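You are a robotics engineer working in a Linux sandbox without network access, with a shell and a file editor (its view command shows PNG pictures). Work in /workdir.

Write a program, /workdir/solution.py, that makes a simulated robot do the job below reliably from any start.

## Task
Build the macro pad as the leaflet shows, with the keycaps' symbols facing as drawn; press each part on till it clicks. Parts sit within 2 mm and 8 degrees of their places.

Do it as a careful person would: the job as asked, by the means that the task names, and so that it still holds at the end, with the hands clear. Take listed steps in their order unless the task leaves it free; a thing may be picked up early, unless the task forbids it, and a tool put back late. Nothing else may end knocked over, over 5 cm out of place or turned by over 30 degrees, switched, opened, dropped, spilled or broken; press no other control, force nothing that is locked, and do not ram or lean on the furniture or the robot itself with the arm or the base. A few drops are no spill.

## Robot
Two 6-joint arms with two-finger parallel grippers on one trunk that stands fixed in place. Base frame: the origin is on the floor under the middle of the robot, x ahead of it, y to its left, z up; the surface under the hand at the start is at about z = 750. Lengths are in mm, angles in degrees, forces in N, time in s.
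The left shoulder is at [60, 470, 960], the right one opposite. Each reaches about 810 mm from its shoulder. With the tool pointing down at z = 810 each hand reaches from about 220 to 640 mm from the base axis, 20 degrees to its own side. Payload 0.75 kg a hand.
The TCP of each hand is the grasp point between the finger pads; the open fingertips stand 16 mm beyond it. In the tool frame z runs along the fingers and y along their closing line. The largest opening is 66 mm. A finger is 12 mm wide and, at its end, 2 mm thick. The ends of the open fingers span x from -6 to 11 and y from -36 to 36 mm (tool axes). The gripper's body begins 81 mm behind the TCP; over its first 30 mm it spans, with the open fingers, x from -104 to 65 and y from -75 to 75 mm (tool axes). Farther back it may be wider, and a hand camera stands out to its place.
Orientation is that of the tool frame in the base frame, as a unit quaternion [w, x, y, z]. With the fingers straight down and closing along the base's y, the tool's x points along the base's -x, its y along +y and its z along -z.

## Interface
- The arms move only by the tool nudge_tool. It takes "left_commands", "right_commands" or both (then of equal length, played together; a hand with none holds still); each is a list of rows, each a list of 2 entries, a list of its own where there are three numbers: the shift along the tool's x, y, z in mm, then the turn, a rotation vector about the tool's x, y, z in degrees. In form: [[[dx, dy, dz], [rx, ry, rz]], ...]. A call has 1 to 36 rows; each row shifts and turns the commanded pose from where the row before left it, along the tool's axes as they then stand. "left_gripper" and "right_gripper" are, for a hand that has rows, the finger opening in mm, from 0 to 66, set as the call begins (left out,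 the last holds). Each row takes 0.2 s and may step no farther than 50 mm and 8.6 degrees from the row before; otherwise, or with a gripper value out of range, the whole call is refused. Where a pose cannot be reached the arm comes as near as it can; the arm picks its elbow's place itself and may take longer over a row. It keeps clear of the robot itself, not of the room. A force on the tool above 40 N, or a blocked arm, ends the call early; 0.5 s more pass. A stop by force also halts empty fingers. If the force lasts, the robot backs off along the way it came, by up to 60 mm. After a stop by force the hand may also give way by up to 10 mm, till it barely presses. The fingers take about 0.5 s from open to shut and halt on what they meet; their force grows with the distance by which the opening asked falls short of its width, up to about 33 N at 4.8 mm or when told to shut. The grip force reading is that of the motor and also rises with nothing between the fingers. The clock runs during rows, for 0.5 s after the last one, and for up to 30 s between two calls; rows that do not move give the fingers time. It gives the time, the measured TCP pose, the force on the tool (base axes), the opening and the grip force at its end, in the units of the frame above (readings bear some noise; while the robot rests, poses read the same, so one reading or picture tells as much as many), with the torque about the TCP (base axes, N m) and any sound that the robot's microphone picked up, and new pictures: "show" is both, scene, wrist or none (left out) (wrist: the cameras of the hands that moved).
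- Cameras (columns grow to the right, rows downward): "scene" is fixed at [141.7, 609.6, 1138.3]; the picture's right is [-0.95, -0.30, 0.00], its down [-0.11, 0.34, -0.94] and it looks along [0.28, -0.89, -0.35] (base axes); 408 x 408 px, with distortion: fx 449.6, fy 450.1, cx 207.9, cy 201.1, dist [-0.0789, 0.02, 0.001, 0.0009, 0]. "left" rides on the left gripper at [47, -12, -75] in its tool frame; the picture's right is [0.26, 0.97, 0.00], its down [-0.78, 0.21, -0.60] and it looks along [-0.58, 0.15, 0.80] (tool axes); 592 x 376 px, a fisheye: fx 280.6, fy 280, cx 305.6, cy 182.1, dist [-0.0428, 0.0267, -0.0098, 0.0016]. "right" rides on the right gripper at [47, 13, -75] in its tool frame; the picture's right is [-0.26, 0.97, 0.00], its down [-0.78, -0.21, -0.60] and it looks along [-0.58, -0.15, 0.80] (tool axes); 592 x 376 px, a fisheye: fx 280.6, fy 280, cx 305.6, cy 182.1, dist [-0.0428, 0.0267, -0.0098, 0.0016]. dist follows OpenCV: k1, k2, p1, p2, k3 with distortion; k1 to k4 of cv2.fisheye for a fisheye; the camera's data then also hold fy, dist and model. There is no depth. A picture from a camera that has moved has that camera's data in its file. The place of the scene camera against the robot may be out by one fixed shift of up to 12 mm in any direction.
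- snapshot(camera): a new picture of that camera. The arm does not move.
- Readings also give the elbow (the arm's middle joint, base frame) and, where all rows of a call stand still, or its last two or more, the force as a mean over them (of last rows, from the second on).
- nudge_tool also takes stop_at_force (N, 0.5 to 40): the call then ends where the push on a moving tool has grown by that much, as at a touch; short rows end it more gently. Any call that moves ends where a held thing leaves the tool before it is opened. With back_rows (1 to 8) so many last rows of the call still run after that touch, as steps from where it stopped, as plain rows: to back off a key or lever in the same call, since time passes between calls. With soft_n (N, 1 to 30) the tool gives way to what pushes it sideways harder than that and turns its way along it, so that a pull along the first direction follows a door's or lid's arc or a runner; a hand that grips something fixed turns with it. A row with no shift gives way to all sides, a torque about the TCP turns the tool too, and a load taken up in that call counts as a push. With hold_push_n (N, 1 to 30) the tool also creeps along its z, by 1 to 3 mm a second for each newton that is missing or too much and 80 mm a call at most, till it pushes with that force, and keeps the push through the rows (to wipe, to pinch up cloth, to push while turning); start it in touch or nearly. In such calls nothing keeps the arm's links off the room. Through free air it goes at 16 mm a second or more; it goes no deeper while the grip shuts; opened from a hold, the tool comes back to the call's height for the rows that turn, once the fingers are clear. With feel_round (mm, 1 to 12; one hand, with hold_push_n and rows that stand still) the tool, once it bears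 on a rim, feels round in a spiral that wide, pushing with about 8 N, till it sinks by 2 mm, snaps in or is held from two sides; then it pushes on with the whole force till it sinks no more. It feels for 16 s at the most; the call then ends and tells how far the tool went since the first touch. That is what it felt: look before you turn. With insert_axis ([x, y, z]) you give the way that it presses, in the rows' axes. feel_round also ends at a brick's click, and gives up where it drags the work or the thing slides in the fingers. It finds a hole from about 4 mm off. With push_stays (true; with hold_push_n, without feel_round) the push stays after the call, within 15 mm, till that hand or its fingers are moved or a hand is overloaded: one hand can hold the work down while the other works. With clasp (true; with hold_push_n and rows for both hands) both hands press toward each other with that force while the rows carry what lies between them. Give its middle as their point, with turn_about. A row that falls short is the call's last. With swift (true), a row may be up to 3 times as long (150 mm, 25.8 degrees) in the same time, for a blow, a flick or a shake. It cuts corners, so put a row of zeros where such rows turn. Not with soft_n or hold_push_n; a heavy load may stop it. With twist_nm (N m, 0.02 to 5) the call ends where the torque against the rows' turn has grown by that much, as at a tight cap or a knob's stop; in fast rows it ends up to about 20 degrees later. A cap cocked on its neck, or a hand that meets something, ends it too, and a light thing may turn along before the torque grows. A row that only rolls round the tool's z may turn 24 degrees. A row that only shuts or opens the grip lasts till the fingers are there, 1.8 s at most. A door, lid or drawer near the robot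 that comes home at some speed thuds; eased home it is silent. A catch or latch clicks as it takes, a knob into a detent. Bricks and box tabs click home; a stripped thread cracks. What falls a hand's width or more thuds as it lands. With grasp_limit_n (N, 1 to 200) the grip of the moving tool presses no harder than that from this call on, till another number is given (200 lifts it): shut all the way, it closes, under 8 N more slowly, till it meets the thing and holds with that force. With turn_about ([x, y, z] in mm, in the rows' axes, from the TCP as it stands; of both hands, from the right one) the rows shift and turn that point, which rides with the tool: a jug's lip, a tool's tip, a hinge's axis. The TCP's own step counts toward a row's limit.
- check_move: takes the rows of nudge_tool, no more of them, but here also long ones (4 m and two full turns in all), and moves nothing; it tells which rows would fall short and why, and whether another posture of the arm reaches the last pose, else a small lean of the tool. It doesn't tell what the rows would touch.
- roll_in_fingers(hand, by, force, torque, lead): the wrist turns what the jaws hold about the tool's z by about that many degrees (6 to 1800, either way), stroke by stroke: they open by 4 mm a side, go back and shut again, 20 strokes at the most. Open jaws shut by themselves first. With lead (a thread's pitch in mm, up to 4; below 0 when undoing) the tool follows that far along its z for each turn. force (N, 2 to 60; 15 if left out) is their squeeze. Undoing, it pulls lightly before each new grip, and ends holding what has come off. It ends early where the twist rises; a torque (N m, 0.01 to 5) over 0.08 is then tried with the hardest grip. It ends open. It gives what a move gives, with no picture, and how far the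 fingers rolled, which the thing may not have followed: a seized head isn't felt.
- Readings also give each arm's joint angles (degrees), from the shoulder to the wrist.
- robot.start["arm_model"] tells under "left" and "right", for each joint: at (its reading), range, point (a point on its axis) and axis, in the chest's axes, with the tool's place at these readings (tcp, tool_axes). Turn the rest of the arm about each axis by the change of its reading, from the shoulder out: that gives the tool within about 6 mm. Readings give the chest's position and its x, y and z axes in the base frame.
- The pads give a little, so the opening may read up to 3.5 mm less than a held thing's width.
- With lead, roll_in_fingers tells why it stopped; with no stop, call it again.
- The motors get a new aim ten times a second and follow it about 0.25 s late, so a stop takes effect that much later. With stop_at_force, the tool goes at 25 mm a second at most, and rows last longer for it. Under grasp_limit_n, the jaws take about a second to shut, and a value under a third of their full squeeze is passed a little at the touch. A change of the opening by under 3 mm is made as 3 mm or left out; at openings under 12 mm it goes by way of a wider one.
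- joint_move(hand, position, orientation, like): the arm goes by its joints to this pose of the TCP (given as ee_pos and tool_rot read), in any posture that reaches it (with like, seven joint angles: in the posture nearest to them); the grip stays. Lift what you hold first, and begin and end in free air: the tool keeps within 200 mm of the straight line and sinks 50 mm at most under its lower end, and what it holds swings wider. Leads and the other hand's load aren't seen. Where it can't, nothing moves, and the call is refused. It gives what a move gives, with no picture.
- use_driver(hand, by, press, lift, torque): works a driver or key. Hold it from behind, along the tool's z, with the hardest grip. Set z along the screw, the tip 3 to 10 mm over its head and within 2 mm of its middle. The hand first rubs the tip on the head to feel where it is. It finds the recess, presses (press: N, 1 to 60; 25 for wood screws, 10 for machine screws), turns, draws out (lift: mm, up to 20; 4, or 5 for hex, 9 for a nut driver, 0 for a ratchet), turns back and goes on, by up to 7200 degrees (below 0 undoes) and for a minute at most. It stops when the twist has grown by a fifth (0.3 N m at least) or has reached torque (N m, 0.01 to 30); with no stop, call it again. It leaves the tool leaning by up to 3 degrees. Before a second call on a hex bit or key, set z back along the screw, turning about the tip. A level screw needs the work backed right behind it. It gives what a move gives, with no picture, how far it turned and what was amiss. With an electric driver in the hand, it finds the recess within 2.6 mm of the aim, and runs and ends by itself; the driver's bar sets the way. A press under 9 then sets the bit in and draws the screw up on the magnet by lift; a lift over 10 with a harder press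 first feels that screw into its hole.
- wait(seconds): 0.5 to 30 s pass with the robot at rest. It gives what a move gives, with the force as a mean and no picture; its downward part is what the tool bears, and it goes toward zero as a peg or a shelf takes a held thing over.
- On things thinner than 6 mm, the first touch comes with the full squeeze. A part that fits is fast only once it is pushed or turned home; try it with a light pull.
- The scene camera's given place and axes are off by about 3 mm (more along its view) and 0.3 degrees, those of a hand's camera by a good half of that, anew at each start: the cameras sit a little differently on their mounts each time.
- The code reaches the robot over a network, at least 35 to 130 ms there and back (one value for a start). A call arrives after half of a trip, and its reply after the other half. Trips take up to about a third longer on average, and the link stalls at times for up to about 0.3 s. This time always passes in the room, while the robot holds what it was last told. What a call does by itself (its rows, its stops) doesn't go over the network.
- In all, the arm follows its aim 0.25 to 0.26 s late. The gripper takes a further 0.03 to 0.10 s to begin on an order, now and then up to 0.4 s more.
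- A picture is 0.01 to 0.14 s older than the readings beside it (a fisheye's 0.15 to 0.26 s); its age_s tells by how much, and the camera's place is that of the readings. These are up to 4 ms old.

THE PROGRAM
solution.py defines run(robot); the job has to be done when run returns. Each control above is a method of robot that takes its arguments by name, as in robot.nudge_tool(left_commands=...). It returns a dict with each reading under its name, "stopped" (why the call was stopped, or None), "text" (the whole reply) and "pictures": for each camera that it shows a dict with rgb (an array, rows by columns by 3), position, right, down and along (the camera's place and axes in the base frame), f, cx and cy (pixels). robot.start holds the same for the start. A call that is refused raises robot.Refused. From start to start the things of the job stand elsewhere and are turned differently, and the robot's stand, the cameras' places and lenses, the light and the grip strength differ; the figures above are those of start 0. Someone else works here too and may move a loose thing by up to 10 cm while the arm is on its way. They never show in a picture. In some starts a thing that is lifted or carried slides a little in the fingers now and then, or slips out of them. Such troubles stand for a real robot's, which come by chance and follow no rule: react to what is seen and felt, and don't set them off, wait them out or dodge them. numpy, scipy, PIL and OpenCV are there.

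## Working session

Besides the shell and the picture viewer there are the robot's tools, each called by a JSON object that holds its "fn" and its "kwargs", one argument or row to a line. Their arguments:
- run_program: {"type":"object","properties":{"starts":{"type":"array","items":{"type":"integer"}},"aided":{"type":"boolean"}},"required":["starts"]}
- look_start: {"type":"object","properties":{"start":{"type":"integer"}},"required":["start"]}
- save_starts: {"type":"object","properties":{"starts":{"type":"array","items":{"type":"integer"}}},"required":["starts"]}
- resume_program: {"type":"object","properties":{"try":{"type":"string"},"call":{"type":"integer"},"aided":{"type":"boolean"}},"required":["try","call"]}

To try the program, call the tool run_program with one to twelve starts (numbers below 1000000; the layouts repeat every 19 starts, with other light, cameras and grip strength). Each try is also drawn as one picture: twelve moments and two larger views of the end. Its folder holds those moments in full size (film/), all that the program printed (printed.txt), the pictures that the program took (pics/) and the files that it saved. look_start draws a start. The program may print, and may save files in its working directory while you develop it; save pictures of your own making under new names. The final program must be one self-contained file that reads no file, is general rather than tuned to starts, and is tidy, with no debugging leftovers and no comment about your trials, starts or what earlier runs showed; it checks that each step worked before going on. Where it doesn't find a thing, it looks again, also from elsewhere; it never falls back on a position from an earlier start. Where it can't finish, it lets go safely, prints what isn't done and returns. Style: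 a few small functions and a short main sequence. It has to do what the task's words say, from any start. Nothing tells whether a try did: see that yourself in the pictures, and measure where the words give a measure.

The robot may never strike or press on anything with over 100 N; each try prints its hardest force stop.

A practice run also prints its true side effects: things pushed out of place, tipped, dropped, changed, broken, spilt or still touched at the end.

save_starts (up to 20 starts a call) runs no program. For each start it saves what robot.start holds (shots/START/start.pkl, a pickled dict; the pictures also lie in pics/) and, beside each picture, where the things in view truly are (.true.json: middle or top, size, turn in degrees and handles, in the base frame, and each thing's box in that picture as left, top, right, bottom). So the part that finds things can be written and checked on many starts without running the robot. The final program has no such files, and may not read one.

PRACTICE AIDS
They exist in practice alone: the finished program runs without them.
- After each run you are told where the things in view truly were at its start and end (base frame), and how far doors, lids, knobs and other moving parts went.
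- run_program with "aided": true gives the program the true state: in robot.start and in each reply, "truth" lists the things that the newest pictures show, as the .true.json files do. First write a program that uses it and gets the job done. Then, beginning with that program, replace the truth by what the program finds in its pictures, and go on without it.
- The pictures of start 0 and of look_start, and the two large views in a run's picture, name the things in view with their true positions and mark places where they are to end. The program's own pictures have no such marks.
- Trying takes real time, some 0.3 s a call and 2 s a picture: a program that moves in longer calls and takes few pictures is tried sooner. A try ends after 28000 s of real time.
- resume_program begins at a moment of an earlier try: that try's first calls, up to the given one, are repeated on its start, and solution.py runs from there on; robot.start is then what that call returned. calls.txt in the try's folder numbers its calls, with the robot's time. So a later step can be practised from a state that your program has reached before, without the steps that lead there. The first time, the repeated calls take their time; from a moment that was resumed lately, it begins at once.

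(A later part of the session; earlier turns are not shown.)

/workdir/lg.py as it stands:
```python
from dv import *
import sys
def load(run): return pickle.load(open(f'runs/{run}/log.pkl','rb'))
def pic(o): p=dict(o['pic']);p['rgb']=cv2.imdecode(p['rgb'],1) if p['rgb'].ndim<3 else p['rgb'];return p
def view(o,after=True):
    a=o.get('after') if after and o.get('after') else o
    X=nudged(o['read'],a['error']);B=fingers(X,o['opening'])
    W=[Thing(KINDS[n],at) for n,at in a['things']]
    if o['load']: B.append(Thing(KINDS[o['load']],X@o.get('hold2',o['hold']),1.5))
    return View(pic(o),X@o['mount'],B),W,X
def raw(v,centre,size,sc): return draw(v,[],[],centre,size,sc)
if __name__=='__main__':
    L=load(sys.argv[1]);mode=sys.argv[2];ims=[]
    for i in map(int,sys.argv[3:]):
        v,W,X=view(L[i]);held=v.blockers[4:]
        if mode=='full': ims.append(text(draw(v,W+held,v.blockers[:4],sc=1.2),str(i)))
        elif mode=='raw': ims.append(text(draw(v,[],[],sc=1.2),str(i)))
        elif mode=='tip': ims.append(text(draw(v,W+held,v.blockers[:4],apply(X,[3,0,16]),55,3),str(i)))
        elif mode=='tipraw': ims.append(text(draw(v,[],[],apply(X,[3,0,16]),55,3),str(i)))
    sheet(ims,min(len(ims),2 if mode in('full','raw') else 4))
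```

{"fn": "run_program", "kwargs": {
  "starts": [19,20,22,25,26,27,32,35],
  "aided": true
}}

```text
start 19: the program ran to its end; ended at 1767 s after 1279 calls; force stops 9, the hardest at 58 N; side effects: none; picture: runs/027_start19/film.png
truly, at the start (base frame, mm): key switch middle [435.0, 125.0, 768.0], turned -90.0 degrees; key switch middle [435.0, 90.0, 768.0], turned -90.0 degrees; key switch middle [435.0, 55.0, 768.0], turned -90.0 degrees; key switch middle [435.0, 20.0, 768.0], turned -90.0 degrees; key switch middle [375.0, 125.0, 768.0], turned -90.0 degrees; key switch middle [375.0, 90.0, 768.0], turned -90.0 degrees; key switch middle [375.0, 55.0, 768.0], turned -90.0 degrees; key switch middle [375.0, 20.0, 768.0], turned -90.0 degrees; red keycap middle [387.0, -301.0, 764.0], turned -90.0 degrees; orange keycap middle [447.0, -203.0, 764.0], turned -90.0 degrees; yellow keycap middle [327.0, -252.0, 764.0], turned -90.0 degrees; green keycap middle [447.0, -301.0, 764.0], turned -90.0 degrees; teal keycap middle [447.0, -252.0, 764.0], turned -90.0 degrees; blue keycap middle [327.0, -203.0, 764.0], turned -90.0 degrees; purple keycap middle [387.0, -252.0, 764.0], turned -90.0 degrees; white keycap middle [387.0, -203.0, 764.0], turned -90.0 degrees
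truly, at the end (base frame, mm): key switch middle [521.0, 19.0, 757.0], turned -129.0 degrees; key switch middle [404.0, -87.0, 777.0], turned -89.0 degrees; key switch middle [360.0, -49.0, 777.0], turned -90.0 degrees; key switch middle [403.0, -30.0, 777.0], turned -89.0 degrees; key switch middle [360.0, -30.0, 777.0], turned -89.0 degrees; key switch middle [361.0, -68.0, 777.0], turned -90.0 degrees; red keycap middle [403.0, -30.0, 787.0], turned -89.0 degrees; orange keycap middle [403.0, -49.0, 787.0], turned -91.0 degrees; yellow keycap middle [404.0, -68.0, 787.0], turned -90.0 degrees; green keycap middle [404.0, -87.0, 787.0], turned -91.0 degrees; teal keycap middle [451.0, -246.0, 764.0], turned -90.0 degrees; blue keycap middle [331.0, -198.0, 764.0], turned -89.0 degrees; purple keycap middle [361.0, -68.0, 787.0], turned -89.0 degrees; white keycap middle [391.0, -198.0, 764.0], turned -89.0 degrees; large knob middle [369.0, -129.0, 786.0], turned -90.0 degrees; small knob middle [420.0, -129.0, 786.0], turned -87.0 degrees
Trouble: the switch did not click (step 3)
Trouble: a move was stopped (stopped in row 4 (left hand): the held thing left the tool; the commanded pose is now the measured one) (step 3)
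Trouble: the switch was not found (step 10)
Trouble: the switch was not found (step 10)
Trouble: the switch was not found (step 10)
Trouble: a move was stopped (stopped in row 1 (right hand): the force on the tool passed its limit at 58 N (the readings are from after the stop); the commanded pose is now the measured one) (step 11)
Trouble: a move was stopped (stopped in row 1 (right hand): the force on the tool passed its limit at 49 N (the readings are from after the stop); the commanded pose is now the measured one) (step 11)
Trouble: a move was stopped (stopped in row 1 (right hand): the force on the tool passed its limit at 45 N (the readings are from after the stop); the commanded pose is now the measured one) (step 13)
Trouble: a move was stopped (stopped in row 1 (right hand): the force on the tool passed its limit at 40 N (the readings are from after the stop); the commanded pose is now the measured one) (step 15)
Trouble: a move was stopped (stopped in row 1 (right hand): the force on the tool passed its limit at 40 N (the readings are from after the stop); the commanded pose is now the measured one) (step 15)
Trouble: a move was stopped (stopped in row 1 (right hand): the force on the tool passed its limit at 42 N (the readings are from after the stop); the commanded pose is now the measured one) (step 15)
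Trouble: a move was stopped (stopped in row 2 (right hand): the force on the tool passed its limit at 46 N (the readings are from after the stop); the commanded pose is now the measured one) (step 15)
Trouble: a move was stopped (stopped in row 1 (right hand): the force on the tool passed its limit at 48 N (the readings are from after the stop); the commanded pose is now the measured one) (step 15)
Trouble: a move was stopped (stopped in row 1 (right hand): the force on the tool passed its limit at 47 N (the readings are from after the stop); the commanded pose is now the measured one) (step 15)
Not fitted: teal keycap. (step 15)

start 20: the program ran to its end; ended at 1691 s after 1262 calls; force stops 12, the hardest at 50 N; side effects: none; picture: runs/027_start20/film.png
truly, at the start (base frame, mm): key switch middle [585.0, 175.0, 768.0], turned -90.0 degrees; key switch middle [585.0, 140.0, 768.0], turned -90.0 degrees; key switch middle [585.0, 105.0, 768.0], turned -90.0 degrees; key switch middle [585.0, 70.0, 768.0], turned -90.0 degrees; key switch middle [525.0, 175.0, 768.0], turned -90.0 degrees; key switch middle [525.0, 140.0, 768.0], turned -90.0 degrees; key switch middle [525.0, 105.0, 768.0], turned -90.0 degrees; key switch middle [525.0, 70.0, 768.0], turned -90.0 degrees; red keycap middle [537.0, -251.0, 764.0], turned -90.0 degrees; orange keycap middle [597.0, -153.0, 764.0], turned -90.0 degrees; yellow keycap middle [477.0, -202.0, 764.0], turned -90.0 degrees; green keycap middle [597.0, -251.0, 764.0], turned -90.0 degrees; teal keycap middle [597.0, -202.0, 764.0], turned -90.0 degrees; blue keycap middle [477.0, -153.0, 764.0], turned -90.0 degrees; purple keycap middle [537.0, -202.0, 764.0], turned -90.0 degrees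; white keycap middle [537.0, -153.0, 764.0], turned -90.0 degrees
truly, at the end (base frame, mm): key switch middle [523.0, 24.0, 777.0], turned -91.0 degrees; key switch middle [524.0, -14.0, 777.0], turned -89.0 degrees; key switch middle [480.0, 24.0, 777.0], turned -90.0 degrees; key switch middle [481.0, -15.0, 777.0], turned -89.0 degrees; key switch middle [523.0, 5.0, 777.0], turned -88.0 degrees; key switch middle [524.0, -33.0, 777.0], turned -89.0 degrees; key switch middle [480.0, 4.0, 777.0], turned -89.0 degrees; key switch middle [481.0, -34.0, 777.0], turned -89.0 degrees; red keycap middle [512.0, -241.0, 764.0], turned -92.0 degrees; orange keycap middle [523.0, 5.0, 787.0], turned -89.0 degrees; yellow keycap middle [524.0, -14.0, 787.0], turned -88.0 degrees; green keycap middle [524.0, -33.0, 787.0], turned -88.0 degrees; teal keycap middle [577.0, -193.0, 764.0], turned -90.0 degrees; blue keycap middle [455.0, -145.0, 764.0], turned -90.0 degrees; purple keycap middle [481.0, -15.0, 787.0], turned -92.0 degrees; white keycap middle [481.0, -34.0, 787.0], turned -88.0 degrees
here it was (step 10)
Trouble: a move was stopped (stopped in row 1 (right hand): the force on the tool passed its limit at 41 N (the readings are from after the stop); the commanded pose is now the measured one) (step 11)
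Trouble: a move was stopped (stopped in row 1 (right hand): the force on the tool passed its limit at 43 N (the readings are from after the stop); the commanded pose is now the measured one) (step 11)
Trouble: a move was stopped (stopped in row 1 (right hand): the force on the tool passed its limit at 47 N (the readings are from after the stop); the commanded pose is now the measured one) (step 11)
Trouble: a move was stopped (stopped in row 1 (right hand): the force on the tool passed its limit at 50 N (the readings are from after the stop); the commanded pose is now the measured one) (step 13)
Trouble: a move was stopped (stopped in row 1 (right hand): the force on the tool passed its limit at 48 N (the readings are from after the stop); the commanded pose is now the measured one) (step 13)
Trouble: a move was stopped (stopped in row 1 (right hand): the force on the tool passed its limit at 50 N (the readings are from after the stop); the commanded pose is now the measured one) (step 13)
Trouble: a move was stopped (stopped in row 2 (right hand): the force on the tool passed its limit at 47 N (the readings are from after the stop); the commanded pose is now the measured one) (step 13)
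Trouble: a move was stopped (stopped in row 1 (right hand): the force on the tool passed its limit at 48 N (the readings are from after the stop); the commanded pose is now the measured one) (step 13)
Trouble: a move was stopped (stopped in row 1 (right hand): the force on the tool passed its limit at 48 N (the readings are from after the stop); the commanded pose is now the measured one) (step 13)
Trouble: a move was stopped (stopped in row 16 (left hand): the force on the tool passed its limit at 40 N (the readings are from after the stop); the commanded pose is now the measured one) (step 13)
Trouble: a move was stopped (stopped in row 6 (left hand): the force on the tool passed its limit at 40 N (the readings are from after the stop); the commanded pose is now the measured one) (step 13)
Trouble: a move was stopped (stopped in row 7 (left hand): the force on the tool passed its limit at 40 N (the readings are from after the stop); the commanded pose is now the measured one) (step 13)
Not fitted: teal keycap, display, small knob, large knob. (step 13)

start 22: the program ran to its end; ended at 2129 s after 1583 calls; force stops 3, the hardest at 48 N; side effects: none; picture: runs/027_start22/film.png
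truly, at the start (base frame, mm): key switch middle [485.0, 75.0, 768.0], turned -90.0 degrees; key switch middle [485.0, 40.0, 768.0], turned -90.0 degrees; key switch middle [485.0, 5.0, 768.0], turned -90.0 degrees; key switch middle [485.0, -30.0, 768.0], turned -90.0 degrees; key switch middle [425.0, 75.0, 768.0], turned -90.0 degrees; key switch middle [425.0, 40.0, 768.0], turned -90.0 degrees; key switch middle [425.0, 5.0, 768.0], turned -90.0 degrees; key switch middle [425.0, -30.0, 768.0], turned -90.0 degrees; red keycap middle [437.0, -351.0, 764.0], turned -90.0 degrees; orange keycap middle [497.0, -253.0, 764.0], turned -90.0 degrees; yellow keycap middle [377.0, -302.0, 764.0], turned -90.0 degrees; green keycap middle [497.0, -351.0, 764.0], turned -90.0 degrees; teal keycap middle [497.0, -302.0, 764.0], turned -90.0 degrees; blue keycap middle [377.0, -253.0, 764.0], turned -90.0 degrees; purple keycap middle [437.0, -302.0, 764.0], turned -90.0 degrees; white keycap middle [437.0, -253.0, 764.0], turned -90.0 degrees
truly, at the end (base frame, mm): key switch middle [399.0, -32.0, 777.0], turned -90.0 degrees; key switch middle [399.0, -51.0, 777.0], turned -90.0 degrees; key switch middle [430.0, 43.0, 769.0], turned 87.0 degrees; key switch middle [375.0, -103.0, 784.0], turned 60.0 degrees; key switch middle [399.0, -70.0, 777.0], turned -90.0 degrees; key switch middle [356.0, -32.0, 778.0], turned -89.0 degrees; key switch middle [356.0, -70.0, 777.0], turned -91.0 degrees; red keycap middle [399.0, -32.0, 787.0], turned -92.0 degrees; orange keycap middle [399.0, -51.0, 787.0], turned -87.0 degrees; yellow keycap middle [399.0, -70.0, 787.0], turned -92.0 degrees; green keycap middle [452.0, -298.0, 764.0], turned -90.0 degrees; teal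 keycap middle [447.0, -251.0, 764.0], turned -92.0 degrees; blue keycap middle [356.0, -51.0, 787.0], turned -90.0 degrees; purple keycap middle [356.0, -70.0, 787.0], turned -89.0 degrees; white keycap middle [391.0, -199.0, 764.0], turned -90.0 degrees; large knob middle [313.0, 118.0, 766.0], turned -90.0 degrees
Trouble: the switch did not click (step 0)
Trouble: the switch did not click (step 3)
Trouble: the switch did not click (step 3)
Trouble: a move was stopped (stopped in row 10 (left hand): the held thing left the tool; the commanded pose is now the measured one) (step 3)
Trouble: the switch was not found (step 6)
Trouble: the switch was not found (step 6)
Trouble: the switch was not found (step 6)
Trouble: a move was stopped (stopped in row 1 (right hand): the force on the tool passed its limit at 46 N (the readings are from after the stop); the commanded pose is now the measured one) (step 8)
Trouble: the teal keycap did not click (step 11)
Trouble: the teal keycap did not click (step 11)
Trouble: a move was stopped (stopped in row 1 (right hand): the force on the tool passed its limit at 48 N (the readings are from after the stop); the commanded pose is now the measured one) (step 11)
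Trouble: a rail of the board was missed (step 11)
Trouble: a move was stopped (stopped in row 1 (left hand): the force on the tool passed its limit at 40 N (the readings are from after the stop); the commanded pose is now the measured one) (step 11)
Trouble: a rail of the board was missed (step 11)
Not fitted: teal keycap, display, small knob, large knob. (step 11)

start 25: the program ran to its end; ended at 2125 s after 1478 calls; force stops 2, the hardest at 42 N; side effects: none; picture: runs/027_start25/film.png
truly, at the start (base frame, mm): key switch middle [435.0, 76.0, 768.0], turned -90.0 degrees; key switch middle [435.0, 41.0, 768.0], turned -90.0 degrees; key switch middle [435.0, 6.0, 768.0], turned -90.0 degrees; key switch middle [435.0, -29.0, 768.0], turned -90.0 degrees; key switch middle [375.0, 76.0, 768.0], turned -90.0 degrees; key switch middle [375.0, 41.0, 768.0], turned -90.0 degrees; key switch middle [375.0, 6.0, 768.0], turned -90.0 degrees; key switch middle [375.0, -29.0, 768.0], turned -90.0 degrees; red keycap middle [387.0, -351.0, 764.0], turned -90.0 degrees; orange keycap middle [447.0, -253.0, 764.0], turned -90.0 degrees; yellow keycap middle [327.0, -302.0, 764.0], turned -90.0 degrees; green keycap middle [447.0, -351.0, 764.0], turned -90.0 degrees; teal keycap middle [447.0, -302.0, 764.0], turned -90.0 degrees; blue keycap middle [327.0, -253.0, 764.0], turned -90.0 degrees; purple keycap middle [387.0, -302.0, 764.0], turned -90.0 degrees; white keycap middle [387.0, -253.0, 764.0], turned -90.0 degrees
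truly, at the end (base frame, mm): key switch middle [415.0, 104.0, 769.0], turned 90.0 degrees; key switch middle [374.0, -68.0, 777.0], turned -89.0 degrees; key switch middle [375.0, -106.0, 777.0], turned -89.0 degrees; key switch middle [331.0, -69.0, 777.0], turned -89.0 degrees; key switch middle [374.0, -49.0, 777.0], turned -89.0 degrees; key switch middle [375.0, -87.0, 777.0], turned -89.0 degrees; key switch middle [331.0, -50.0, 777.0], turned -89.0 degrees; key switch middle [332.0, -88.0, 777.0], turned -89.0 degrees; red keycap middle [364.0, -319.0, 764.0], turned -90.0 degrees; orange keycap middle [424.0, -222.0, 764.0], turned -90.0 degrees; yellow keycap middle [360.0, -123.0, 782.0], turned -21.0 degrees; green keycap middle [375.0, -106.0, 787.0], turned -90.0 degrees; teal keycap middle [424.0, -271.0, 764.0], turned -90.0 degrees; blue keycap middle [304.0, -221.0, 764.0], turned -90.0 degrees; purple keycap middle [364.0, -270.0, 764.0], turned -90.0 degrees; white keycap middle [364.0, -221.0, 764.0], turned -90.0 degrees
Trouble: the display did not click (step 0)
Trouble: the display did not click (step 0)
Trouble: the display did not click (step 0)
Trouble: the switch did not click (step 2)
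Trouble: the switch did not click (step 2)
Trouble: a move was stopped (stopped in row 5 (left hand): the held thing left the tool; the commanded pose is now the measured one) (step 7)
Trouble: the switch was not found (step 9)
Trouble: the switch was not found (step 9)
Trouble: the switch was not found (step 9)
Trouble: a move was stopped (stopped in row 1 (right hand): the force on the tool passed its limit at 42 N (the readings are from after the stop); the commanded pose is now the measured one) (step 10)
Trouble: a move was stopped (stopped in row 1 (right hand): the force on the tool passed its limit at 42 N (the readings are from after the stop); the commanded pose is now the measured one) (step 10)
Trouble: a move was stopped (stopped in row 9 (right hand): the held thing left the tool; the commanded pose is now the measured one) (step 10)
Trouble: a rail of the board was missed (step 10)
Trouble: a rail of the board was missed (step 10)
Trouble: a rail of the board was missed (step 10)
Not fitted: yellow keycap, orange keycap, red keycap, purple keycap, blue keycap, teal keycap. (step 10)

start 26: the program ran to its end; ended at 1402 s after 957 calls; force stops 7, the hardest at 49 N; side effects: none; picture: runs/027_start26/film.png
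truly, at the start (base frame, mm): key switch middle [435.0, 225.0, 768.0], turned -90.0 degrees; key switch middle [435.0, 190.0, 768.0], turned -90.0 degrees; key switch middle [435.0, 155.0, 768.0], turned -90.0 degrees; key switch middle [435.0, 120.0, 768.0], turned -90.0 degrees; key switch middle [375.0, 225.0, 768.0], turned -90.0 degrees; key switch middle [375.0, 190.0, 768.0], turned -90.0 degrees; key switch middle [375.0, 155.0, 768.0], turned -90.0 degrees; key switch middle [375.0, 120.0, 768.0], turned -90.0 degrees; red keycap middle [387.0, -201.0, 764.0], turned -90.0 degrees; orange keycap middle [447.0, -103.0, 764.0], turned -90.0 degrees; yellow keycap middle [327.0, -152.0, 764.0], turned -90.0 degrees; green keycap middle [447.0, -201.0, 764.0], turned -90.0 degrees; teal keycap middle [447.0, -152.0, 764.0], turned -90.0 degrees; blue keycap middle [327.0, -103.0, 764.0], turned -90.0 degrees; purple keycap middle [387.0, -152.0, 764.0], turned -90.0 degrees; white keycap middle [387.0, -103.0, 764.0], turned -90.0 degrees
truly, at the end (base frame, mm): key switch middle [396.0, 64.0, 777.0], turned -89.0 degrees; key switch middle [353.0, 63.0, 777.0], turned -89.0 degrees; key switch middle [397.0, 7.0, 777.0], turned -88.0 degrees; key switch middle [353.0, 44.0, 777.0], turned -89.0 degrees; key switch middle [354.0, 6.0, 777.0], turned -89.0 degrees; red keycap middle [396.0, 64.0, 787.0], turned -92.0 degrees; orange keycap middle [396.0, 45.0, 787.0], turned -90.0 degrees; yellow keycap middle [397.0, 26.0, 787.0], turned -90.0 degrees; green keycap middle [397.0, 7.0, 787.0], turned -91.0 degrees; teal keycap middle [449.0, -147.0, 764.0], turned -89.0 degrees; blue keycap middle [328.0, -100.0, 764.0], turned -89.0 degrees; purple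 keycap middle [354.0, 25.0, 787.0], turned -91.0 degrees; white keycap middle [354.0, 6.0, 787.0], turned -90.0 degrees; large knob middle [363.0, -36.0, 786.0], turned -83.0 degrees; small knob middle [414.0, -34.0, 786.0], turned -87.0 degrees; small display middle [433.0, 37.0, 779.0], turned -90.0 degrees
Trouble: a move was stopped (stopped in row 1 (right hand): the force on the tool passed its limit at 46 N (the readings are from after the stop); the commanded pose is now the measured one) (step 10)
Trouble: a move was stopped (stopped in row 2 (right hand): the force on the tool passed its limit at 44 N (the readings are from after the stop); the commanded pose is now the measured one) (step 14)
Trouble: a move was stopped (stopped in row 1 (right hand): the force on the tool passed its limit at 46 N (the readings are from after the stop); the commanded pose is now the measured one) (step 14)
Trouble: a move was stopped (stopped in row 1 (right hand): the force on the tool passed its limit at 48 N (the readings are from after the stop); the commanded pose is now the measured one) (step 14)
Trouble: a move was stopped (stopped in row 1 (right hand): the force on the tool passed its limit at 49 N (the readings are from after the stop); the commanded pose is now the measured one) (step 14)
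Trouble: a move was stopped (stopped in row 1 (right hand): the force on the tool passed its limit at 48 N (the readings are from after the stop); the commanded pose is now the measured one) (step 14)
Trouble: a move was stopped (stopped in row 1 (right hand): the force on the tool passed its limit at 46 N (the readings are from after the stop); the commanded pose is now the measured one) (step 14)
Trouble: the large knob did not click (step 16)
The macro pad is built. (step 17)

start 27: the program ran to its end; ended at 2153 s after 1603 calls; force stops 6, the hardest at 48 N; side effects: none; picture: runs/027_start27/film.png
truly, at the start (base frame, mm): key switch middle [435.0, 175.0, 768.0], turned -90.0 degrees; key switch middle [435.0, 140.0, 768.0], turned -90.0 degrees; key switch middle [435.0, 105.0, 768.0], turned -90.0 degrees; key switch middle [435.0, 70.0, 768.0], turned -90.0 degrees; key switch middle [375.0, 175.0, 768.0], turned -90.0 degrees; key switch middle [375.0, 140.0, 768.0], turned -90.0 degrees; key switch middle [375.0, 105.0, 768.0], turned -90.0 degrees; key switch middle [375.0, 70.0, 768.0], turned -90.0 degrees; red keycap middle [387.0, -251.0, 764.0], turned -90.0 degrees; orange keycap middle [447.0, -153.0, 764.0], turned -90.0 degrees; yellow keycap middle [327.0, -202.0, 764.0], turned -90.0 degrees; green keycap middle [447.0, -251.0, 764.0], turned -90.0 degrees; teal keycap middle [447.0, -202.0, 764.0], turned -90.0 degrees; blue keycap middle [327.0, -153.0, 764.0], turned -90.0 degrees; purple keycap middle [387.0, -202.0, 764.0], turned -90.0 degrees; white keycap middle [387.0, -153.0, 764.0], turned -90.0 degrees
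truly, at the end (base frame, mm): key switch middle [393.0, -16.0, 777.0], turned -93.0 degrees; key switch middle [352.0, 24.0, 777.0], turned -93.0 degrees; key switch middle [394.0, 3.0, 777.0], turned -93.0 degrees; key switch middle [392.0, -35.0, 777.0], turned -93.0 degrees; key switch middle [351.0, 5.0, 777.0], turned -94.0 degrees; key switch middle [349.0, -33.0, 777.0], turned -93.0 degrees; red keycap middle [395.0, 22.0, 787.0], turned -91.0 degrees; orange keycap middle [394.0, 3.0, 787.0], turned -92.0 degrees; yellow keycap middle [528.0, -157.0, 756.0], turned 137.0 degrees; green keycap middle [392.0, -35.0, 787.0], turned -91.0 degrees; teal keycap middle [449.0, -195.0, 764.0], turned -90.0 degrees; blue keycap middle [351.0, 5.0, 787.0], turned -94.0 degrees; purple keycap middle [350.0, -14.0, 787.0], turned -91.0 degrees; white keycap middle [349.0, -33.0, 787.0], turned -93.0 degrees; large knob middle [355.0, -75.0, 786.0], turned -88.0 degrees; small knob middle [314.0, 103.0, 766.0], turned -99.0 degrees
Trouble: the display did not click (step 0)
Trouble: the pad is not where it was (step 1)
Trouble: the small knob did not click (step 1)
Trouble: the small knob is not where it was (step 1)
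Trouble: the large knob is not where it was (step 1)
Trouble: the pad is not where it was (step 1)
Trouble: the pad is not where it was (step 10)
Trouble: a move was stopped (stopped in row 1 (right hand): the force on the tool passed its limit at 40 N (the readings are from after the stop); the commanded pose is now the measured one) (step 11)
Trouble: a move was stopped (stopped in row 8 (right hand): the held thing left the tool; the commanded pose is now the measured one) (step 11)
Trouble: the yellow keycap was not found (step 11)
Trouble: the pad is not where it was (step 12)
Trouble: the white keycap was not found (step 13)
Trouble: a move was stopped (stopped in row 1 (right hand): the force on the tool passed its limit at 40 N (the readings are from after the stop); the commanded pose is now the measured one) (step 15)
Trouble: a move was stopped (stopped in row 1 (right hand): the force on the tool passed its limit at 42 N (the readings are from after the stop); the commanded pose is now the measured one) (step 15)
Trouble: a move was stopped (stopped in row 1 (right hand): the force on the tool passed its limit at 47 N (the readings are from after the stop); the commanded pose is now the measured one) (step 16)
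Trouble: a move was stopped (stopped in row 1 (right hand): the force on the tool passed its limit at 48 N (the readings are from after the stop); the commanded pose is now the measured one) (step 16)
Trouble: a move was stopped (stopped in row 1 (right hand): the force on the tool passed its limit at 47 N (the readings are from after the stop); the commanded pose is now the measured one) (step 16)
Not fitted: teal keycap. (step 16)

start 32: the program ran to its end; ended at 2892 s after 2021 calls; force stops 6, the hardest at 42 N; side effects: none; picture: runs/027_start32/film.png
truly, at the start (base frame, mm): key switch middle [585.0, 125.0, 768.0], turned -90.0 degrees; key switch middle [585.0, 90.0, 768.0], turned -90.0 degrees; key switch middle [585.0, 55.0, 768.0], turned -90.0 degrees; key switch middle [585.0, 20.0, 768.0], turned -90.0 degrees; key switch middle [525.0, 125.0, 768.0], turned -90.0 degrees; key switch middle [525.0, 90.0, 768.0], turned -90.0 degrees; key switch middle [525.0, 55.0, 768.0], turned -90.0 degrees; key switch middle [525.0, 20.0, 768.0], turned -90.0 degrees; red keycap middle [537.0, -301.0, 764.0], turned -90.0 degrees; orange keycap middle [597.0, -203.0, 764.0], turned -90.0 degrees; yellow keycap middle [477.0, -252.0, 764.0], turned -90.0 degrees; green keycap middle [597.0, -301.0, 764.0], turned -90.0 degrees; teal keycap middle [597.0, -252.0, 764.0], turned -90.0 degrees; blue keycap middle [477.0, -203.0, 764.0], turned -90.0 degrees; purple keycap middle [537.0, -252.0, 764.0], turned -90.0 degrees; white keycap middle [537.0, -203.0, 764.0], turned -90.0 degrees
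truly, at the end (base frame, mm): key switch middle [550.0, -53.0, 777.0], turned -92.0 degrees; key switch middle [548.0, -91.0, 777.0], turned -92.0 degrees; key switch middle [507.0, -52.0, 777.0], turned -92.0 degrees; key switch middle [506.0, -71.0, 777.0], turned -93.0 degrees; key switch middle [549.0, -72.0, 777.0], turned -92.0 degrees; key switch middle [507.0, -33.0, 777.0], turned -92.0 degrees; key switch middle [521.0, 62.0, 768.0], turned -88.0 degrees; key switch middle [505.0, -90.0, 777.0], turned -92.0 degrees; red keycap middle [547.0, -294.0, 764.0], turned -88.0 degrees; orange keycap middle [550.0, -53.0, 787.0], turned -91.0 degrees; yellow keycap middle [477.0, -247.0, 764.0], turned -88.0 degrees; green keycap middle [548.0, -91.0, 787.0], turned -93.0 degrees; teal keycap middle [507.0, -33.0, 787.0], turned -93.0 degrees; blue keycap middle [507.0, -52.0, 787.0], turned -94.0 degrees; purple keycap middle [506.0, -71.0, 787.0], turned -94.0 degrees; white keycap middle [505.0, -90.0, 787.0], turned -92.0 degrees
Trouble: a rail of the board was missed (step 0)
Trouble: a rail of the board was missed (step 0)
Trouble: a rail of the board was missed (step 0)
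Trouble: a rail of the board was missed (step 0)
Trouble: a move was stopped (stopped in row 2 (left hand): the held thing left the tool; the commanded pose is now the measured one) (step 0)
Trouble: the green keycap does not lie right in the fingers (step 7)
Trouble: the green keycap does not lie right in the fingers (step 7)
Trouble: a move was stopped (stopped in row 1 (right hand): the force on the tool passed its limit at 40 N (the readings are from after the stop); the commanded pose is now the measured one) (step 8)
Trouble: a move was stopped (stopped in row 1 (right hand): the force on the tool passed its limit at 40 N (the readings are from after the stop); the commanded pose is now the measured one) (step 8)
Trouble: a move was stopped (stopped in row 1 (right hand): the force on the tool passed its limit at 40 N (the readings are from after the stop); the commanded pose is now the measured one) (step 8)
Trouble: a move was stopped (stopped in row 1 (right hand): the force on the tool passed its limit at 42 N (the readings are from after the stop); the commanded pose is now the measured one) (step 12)
Trouble: the small knob did not click (step 14)
Trouble: the small knob did not click (step 14)
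Trouble: the small knob did not click (step 14)
Trouble: a move was stopped (stopped in row 7 (left hand): the force on the tool passed its limit at 40 N (the readings are from after the stop); the commanded pose is now the measured one) (step 14)
Trouble: a move was stopped (stopped in row 7 (left hand): the force on the tool passed its limit at 40 N (the readings are from after the stop); the commanded pose is now the measured one) (step 14)
Not fitted: small knob, large knob. (step 14)

start 35: the program ran to its end; ended at 2074 s after 1507 calls; force stops 7, the hardest at 49 N; side effects: none; picture: runs/027_start35/film.png
truly, at the start (base frame, mm): key switch middle [435.0, 275.0, 768.0], turned -90.0 degrees; key switch middle [435.0, 240.0, 768.0], turned -90.0 degrees; key switch middle [435.0, 205.0, 768.0], turned -90.0 degrees; key switch middle [435.0, 170.0, 768.0], turned -90.0 degrees; key switch middle [375.0, 275.0, 768.0], turned -90.0 degrees; key switch middle [375.0, 240.0, 768.0], turned -90.0 degrees; key switch middle [375.0, 205.0, 768.0], turned -90.0 degrees; key switch middle [375.0, 170.0, 768.0], turned -90.0 degrees; red keycap middle [387.0, -151.0, 764.0], turned -90.0 degrees; orange keycap middle [447.0, -53.0, 764.0], turned -90.0 degrees; yellow keycap middle [327.0, -102.0, 764.0], turned -90.0 degrees; green keycap middle [447.0, -151.0, 764.0], turned -90.0 degrees; teal keycap middle [447.0, -102.0, 764.0], turned -90.0 degrees; blue keycap middle [327.0, -53.0, 764.0], turned -90.0 degrees; purple keycap middle [387.0, -102.0, 764.0], turned -90.0 degrees; white keycap middle [387.0, -53.0, 764.0], turned -90.0 degrees
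truly, at the end (base frame, mm): key switch middle [382.0, 107.0, 777.0], turned -89.0 degrees; key switch middle [339.0, 106.0, 777.0], turned -88.0 degrees; key switch middle [340.0, 86.0, 777.0], turned -88.0 degrees; key switch middle [384.0, 50.0, 777.0], turned -88.0 degrees; key switch middle [364.0, 204.0, 770.0], turned -69.0 degrees; key switch middle [341.0, 67.0, 777.0], turned -88.0 degrees; red keycap middle [382.0, 107.0, 787.0], turned -88.0 degrees; orange keycap middle [383.0, 88.0, 787.0], turned -86.0 degrees; yellow keycap middle [384.0, 69.0, 787.0], turned -86.0 degrees; green keycap middle [384.0, 50.0, 787.0], turned -93.0 degrees; teal keycap middle [438.0, -108.0, 764.0], turned -90.0 degrees; blue keycap middle [317.0, -60.0, 764.0], turned -90.0 degrees; purple keycap middle [341.0, 67.0, 787.0], turned -89.0 degrees; white keycap middle [377.0, -59.0, 764.0], turned -90.0 degrees; large knob middle [351.0, 7.0, 786.0], turned -84.0 degrees; small knob middle [402.0, 9.0, 786.0], turned -90.0 degrees
Trouble: the display is not where it was (step 0)
Trouble: the display is not where it was (step 0)
Trouble: the small knob is not where it was (step 1)
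Trouble: a move was stopped (stopped in row 5 (left hand): the held thing left the tool; the commanded pose is now the measured one) (step 8)
Trouble: the switch was not found (step 10)
Trouble: the switch was not found (step 10)
Trouble: the switch is not where it was (step 10)
Trouble: the yellow keycap did not click (step 11)
Trouble: the orange keycap did not click (step 12)
Trouble: the red keycap was not found (step 13)
Trouble: a move was stopped (stopped in row 1 (right hand): the force on the tool passed its limit at 48 N (the readings are from after the stop); the commanded pose is now the measured one) (step 15)
Trouble: a move was stopped (stopped in row 1 (right hand): the force on the tool passed its limit at 45 N (the readings are from after the stop); the commanded pose is now the measured one) (step 15)
Trouble: a move was stopped (stopped in row 1 (right hand): the force on the tool passed its limit at 45 N (the readings are from after the stop); the commanded pose is now the measured one) (step 15)
Trouble: a move was stopped (stopped in row 2 (right hand): the force on the tool passed its limit at 48 N (the readings are from after the stop); the commanded pose is now the measured one) (step 15)
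Trouble: a move was stopped (stopped in row 1 (right hand): the force on the tool passed its limit at 40 N (the readings are from after the stop); the commanded pose is now the measured one) (step 15)
Trouble: a move was stopped (stopped in row 2 (right hand): the force on the tool passed its limit at 49 N (the readings are from after the stop); the commanded pose is now the measured one) (step 15)
Not fitted: teal keycap. (step 15)
```

```bash
cd /workdir && for r in runs/027_*; do echo $r $(tail -1 $r/dev.txt); done; grep -h "GRIP" runs/027_*/dev.txt | grep -v "keycap\|knob\|display" | cut -c1-170 | head -5; grep -n "Trouble" -B12 runs/027_start26/dev.txt | cut -c1-200 | sed -n 1,60p
```

```text
runs/027_start19 cpu 108
runs/027_start20 cpu 99
runs/027_start22 cpu 146
runs/027_start25 cpu 145
runs/027_start26 cpu 79
runs/027_start27 cpu 160
runs/027_start32 cpu 176
runs/027_start35 cpu 135
  GRIP right 16.0 27.3 moved [ 0.2  0.  -0.1] (11.5, 3, 'fast') tip [ 0.01  1.92 10.96] key switch [375.0, 20.0, 768.0] yaw -90.0 tilt 0
  GRIP right 18.5 27.7 moved [ 1.1 -0.1  0.3] (6, 3, 'fast') tip [0.84 2.73 5.3 ] key switch [375.0, 56.0, 768.0] yaw -90.0 tilt 0
  GRIP right 28.4 26.8 moved [ 0.6 -0.2 -0.3] (6, 3, 'fast') tip [1.05 2.7  6.28] key switch [375.0, 126.0, 768.0] yaw -90.0 tilt 0
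  GRIP left 12.7 27.3 moved [ 0.9 -1.8  1.2] (10.5, 3, 'slow') tip [-0.08 -3.71 10.91] key switch [436.0, 126.0, 768.0] yaw -88.0 tilt 0
  GRIP left 13.0 27.1 moved [ 0.2 -0.3  1.3] (10.5, 3, 'slow') tip [-0.04 -5.18 11.66] key switch [398.0, -33.0, 817.0] yaw -91.0 tilt 10
175-  look#67 c320 t=447 [0.91, 0.94] err [ 4.5  1.   4.3  1.5 -1.7  1. ] pad [394.4  10.1 775.5] -0.8 tip 
176-     hold 1.0 [ 3.4 -0.1 22.5  1.9  3.1  0.1] tip [0.5 2.6 4. ] open 16.6 yellow keycap [401.0, 25.0, 814.0] yaw -89.0 tilt 3
177-     settle 4 [ 0.11  0.21 -1.12] lag [-3.3  0.6 -6. ]
178-  look#68 c325 t=452 [0.9, 0.93] err [ 4.4  0.9  4.1  1.6 -1.7  0.8] pad [394.4  10.  775.5] -0.9 tip 
179-     hold 0.97 [-0.4 -0.3  6.7  2.   3.2  0.2] tip [0.5 2.5 4.2] open 16.6 yellow keycap [397.0, 25.0, 798.0] yaw -89.0 tilt 3
180-   TEXT the right tool went since the first touch: [-0.3, -0.2, -1.4]
181-   TEXT heard: snap
182-   TEXT stopped in row 3 (right hand): it sank and bears again, or is held from two sides; the commanded pose is now the measured one
183-  PUSH c326 yellow keycap feel [-0.1  0.9 -4.3  3.2  2.3 -1.7] [-4.2, -4.1, -0.7] 16.3 dt 6.9 clicked True
184-===== 10 orange keycap [ 6. 33.] c328 [(531, 'right')]
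185-  look#69 c330 t=465 [0.56, 0.89] err [ 2.4  3.1  3.9  0.5 -1.8  1.2] orange keycap [445.5 -99.6 757.7] -0.0 tip [-2.1  0.6 67.3]
186-  look#70 c332 t=468 [0.66, 1.0] err [ 2.2  2.6  7.6 -0.7 -3.7  0.8] orange keycap [445.5 -99.7 757.7] -0.3 tip [ 0.6  5.4 27.5]
187:Trouble: a move was stopped (stopped in row 1 (right hand): the force on the tool passed its limit at 46 N (the readings are from after the stop); the commanded pose is now the measured one)
--
260-  look#103 c533 t=737 [0.76, 0.82] err [ 3.2  4.5  4.6  1.  -1.4  0.9] pad [392.5  11.5 775.3] 0.2 tip 
261-     hold 0.98 [ 2.   0.8 21.9  2.1  2.4  1.4] tip [0.5 4.  4.8] open 16.3 purple keycap [356.0, 24.0, 812.0] yaw -87.0 tilt 2
262-     settle 3 [-0.5  -0.48 -1.12] lag [-3.5 -0.8 -6.9]
263-  look#104 c537 t=741 [0.74, 0.83] err [ 3.1  4.2  4.4  1.2 -1.4  1. ] pad [392.5  11.3 775.3] 0.3 tip 
264-     hold 1.0 [0.2 0.4 6.6 2.7 2.3 1.4] tip [0.5 4.  4.7] open 16.3 purple keycap [354.0, 23.0, 796.0] yaw -87.0 tilt 1
265-   TEXT the right tool went since the first touch: [-0.2, 0.6, -2.9]
266-   TEXT heard: snap
267-   TEXT stopped in row 3 (right hand): it sank and bears again, or is held from two sides; the commanded pose is now the measured one
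268-  PUSH c538 purple keycap feel [-0.5  3.  -4.3  5.6  1.4 -1.9] [-3.7, -4.3, 1.6] 16.6 dt 9.7 clicked True
269-===== 14 blue keycap [-37.  33.] c540 [(506, 'right')]
270-  look#105 c542 t=757 [0.94, 0.94] err [ 3.8  2.8  9.6  0.1 -0.2  1.5] blue keycap [ 324.7 -101.1  757.5] 0.1 tip [ 1.8  1.2 76.1]
271-  look#106 c544 t=761 [0.81, 0.72] err [ 2.3  0.6  9.9  0.2 -0.3  1.4] blue keycap [ 324.6 -101.   757.5] -0.4 tip [ 1.7  3.6 22.9]
272:Trouble: a move was stopped (stopped in row 2 (right hand): the force on the tool passed its limit at 44 N (the readings are from after the stop); the commanded pose is now the measured one)
273-  sight#110 c562 right [] board True seen 2 missing before 5 [-2.6 -1.4  4.1  1.2 -1.8  1.1]
274-  sight#111 c564 right [0.97] board True seen 5 missing before 4 [-4.4 -0.8  3.9  0.7 -2.   1.2]
275-  sight#112 c566 right [0.9] board True seen 4 missing before 3 [-4.4 -3.2  3.6  0.8 -2.2  1.2]
276-  sight#113 c569 left [] board True seen 2 missing before 2 [-4.3 -4.8 -3.3  1.3 -1.2 -3.4]
277-  sight#114 c571 left [0.8] board True seen 2 missing before 0 [-1.8 -5.  -2.2  1.3 -0.7 -3.8]
278-  sight#115 c573 left [0.81] board True seen 3 missing before 0 [-1.7 -7.5 -3.3  1.8 -0.6 -3.7]
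279-SURVEY [('pad', 392, 11, 1), ('board', 372, 12, 0), ('small k', 308, 163, 0), ('large k', 308, 218, 0), ('blue ke', 325, -100, 1), ('teal ke', 446, -149, 0), ('display', 295, 32, 0)] floor 757.0 [
280-===== 14 blue keycap [-37.  33.] c573 [(504, 'right')]
281-  look#116 c576 t=820 [0.93, 0.94] err [ 0.2  3.2  4.5  0.3 -2.2  1.4] blue keycap [ 325.  -100.4  757. ] 0.3 tip [-1.4  1.5 78.6]
282-  look#117 c578 t=824 [0.88, 0.85] err [ 1.1  1.5  7.3  0.2 -2.3  1.4] blue keycap [ 324.7 -100.4  757. ] 0.2 tip [ 2.8  1.1 23.3]
283:Trouble: a move was stopped (stopped in row 1 (right hand): the force on the tool passed its limit at 46 N (the readings are from after the stop); the commanded pose is now the measured one)
284-  sight#121 c598 right [] board True seen 2 missing before 5 [ 2.2 -1.1  3.4  1.4 -2.1  1.2]
285-  sight#122 c600 right [0.98] board True seen 4 missing before 4 [ 0.8 -0.2  2.8  1.1 -2.1  1.1]
286-  sight#123 c602 right [0.85] board True seen 4 missing before 3 [ 0.5 -2.7  2.8  1.1 -2.5  1.1]
287-  sight#124 c605 left [] board True seen 2 missing before 2 [ 1.  -3.7 -4.1  1.4 -1.  -3.5]
288-  sight#125 c607 left [0.83] board True seen 2 missing before 0 [ 2.8 -4.3 -2.5  1.6 -1.  -3.9]
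289-  sight#126 c609 left [0.94] board True seen 3 missing before 0 [ 3.1 -4.5 -4.6  1.4 -0.8 -3.7]
290-SURVEY [('pad', 392, 11, 1), ('board', 373, 13, 0), ('blue ke', 325, -100, 1), ('small k', 308, 163, 0), ('large k', 308, 218, 0), ('teal ke', 446, -149, 0), ('display', 295, 34, 0)] floor 757.4 [
291-===== 14 blue keycap [-37.  33.] c609 [(504, 'right')]
292-  look#127 c612 t=885 [0.93, 0.86] err [ 0.5  1.9  4.1  1.2 -2.1  1.3] blue keycap [ 325.3 -100.1  757.4] 0.2 tip [-0.3  2.  77.6]
293-  look#128 c614 t=888 [0.89, 0.85] err [ 1.5  1.4  6.7  1.  -2.1  1.4] blue keycap [ 325.  -100.1  757.4] 0.2 tip [ 3.   3.7 23.5]
294:Trouble: a move was stopped (stopped in row 1 (right hand): the force on the tool passed its limit at 48 N (the readings are from after the stop); the commanded pose is now the measured one)
295-SKIP
296-  sight#130 c629 right [] board True seen 0 missing before 4 [ 2.5  1.3  3.7  1.4 -2.   1.6]
297-  sight#131 c631 right [1.0] board True seen 3 missing before 4 [ 1.4  1.9  2.8  1.2 -2.1  1.3]
298-  sight#132 c633 right [0.77] board True seen 1 missing before 3 [ 1.5  3.   4.6  0.3 -2.3  1.5]
299-  sight#133 c636 left [] board True seen 2 missing before 2 [ 0.5 -1.2 -3.4  1.3 -1.1 -3.2]
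300-  sight#134 c638 left [0.82] board True seen 2 missing before 0 [ 2.1 -2.  -1.7  1.7 -0.8 -3.6]
301-  sight#135 c640 left [0.94] board True seen 3 missing before 0 [ 2.1 -1.8 -4.   1.5 -0.7 -3.3]
302-SURVEY [('pad', 392, 11, 1), ('board', 373, 13, 0), ('small k', 308, 163, 0), ('large k', 309, 218, 0), ('teal ke', 446, -148, 0), ('display', 295, 33, 0)] floor 757.1 [array([-0.2,  2.8,  4.3,  0
303-===== 14 teal keycap [-37.   52.1] c640 [(520, 'right')]
304-  look#136 c643 t=937 [0.87, 0.94] err [-0.1  2.   6.5 -0.1 -2.6  1.4] teal keycap [ 445.5 -147.7  757.1] 0.3 tip [-2.1 -0.8 78.6]
305-  look#137 c645 t=940 [0.85, 0.83] err [ 0.5  0.4  7.2 -0.9 -3.3  0.8] teal keycap [ 445.5 -147.7  757.1] -0.3 tip [ 1.   1.4 20. ]
```

```bash
cd /workdir && python lg.py 027_start26 raw 105 106 136 137; ls runs/027_start26/film; grep -h "=====.*keycap" -A4 runs/027_*/dev.txt | grep -B3 "^Trouble: a move" | grep "=====" | cut -c1-100 | awk '{print $3}' | sort | uniq -c
```

```text
00_0s.png
01_53s.png
02_88s.png
03_138s.png
04_218s.png
05_304s.png
06_493s.png
07_644s.png
08_796s.png
09_980s.png
10_1147s.png
11_1402s.png
     13 blue
      1 orange
      1 red
     15 teal
      3 yellow
```

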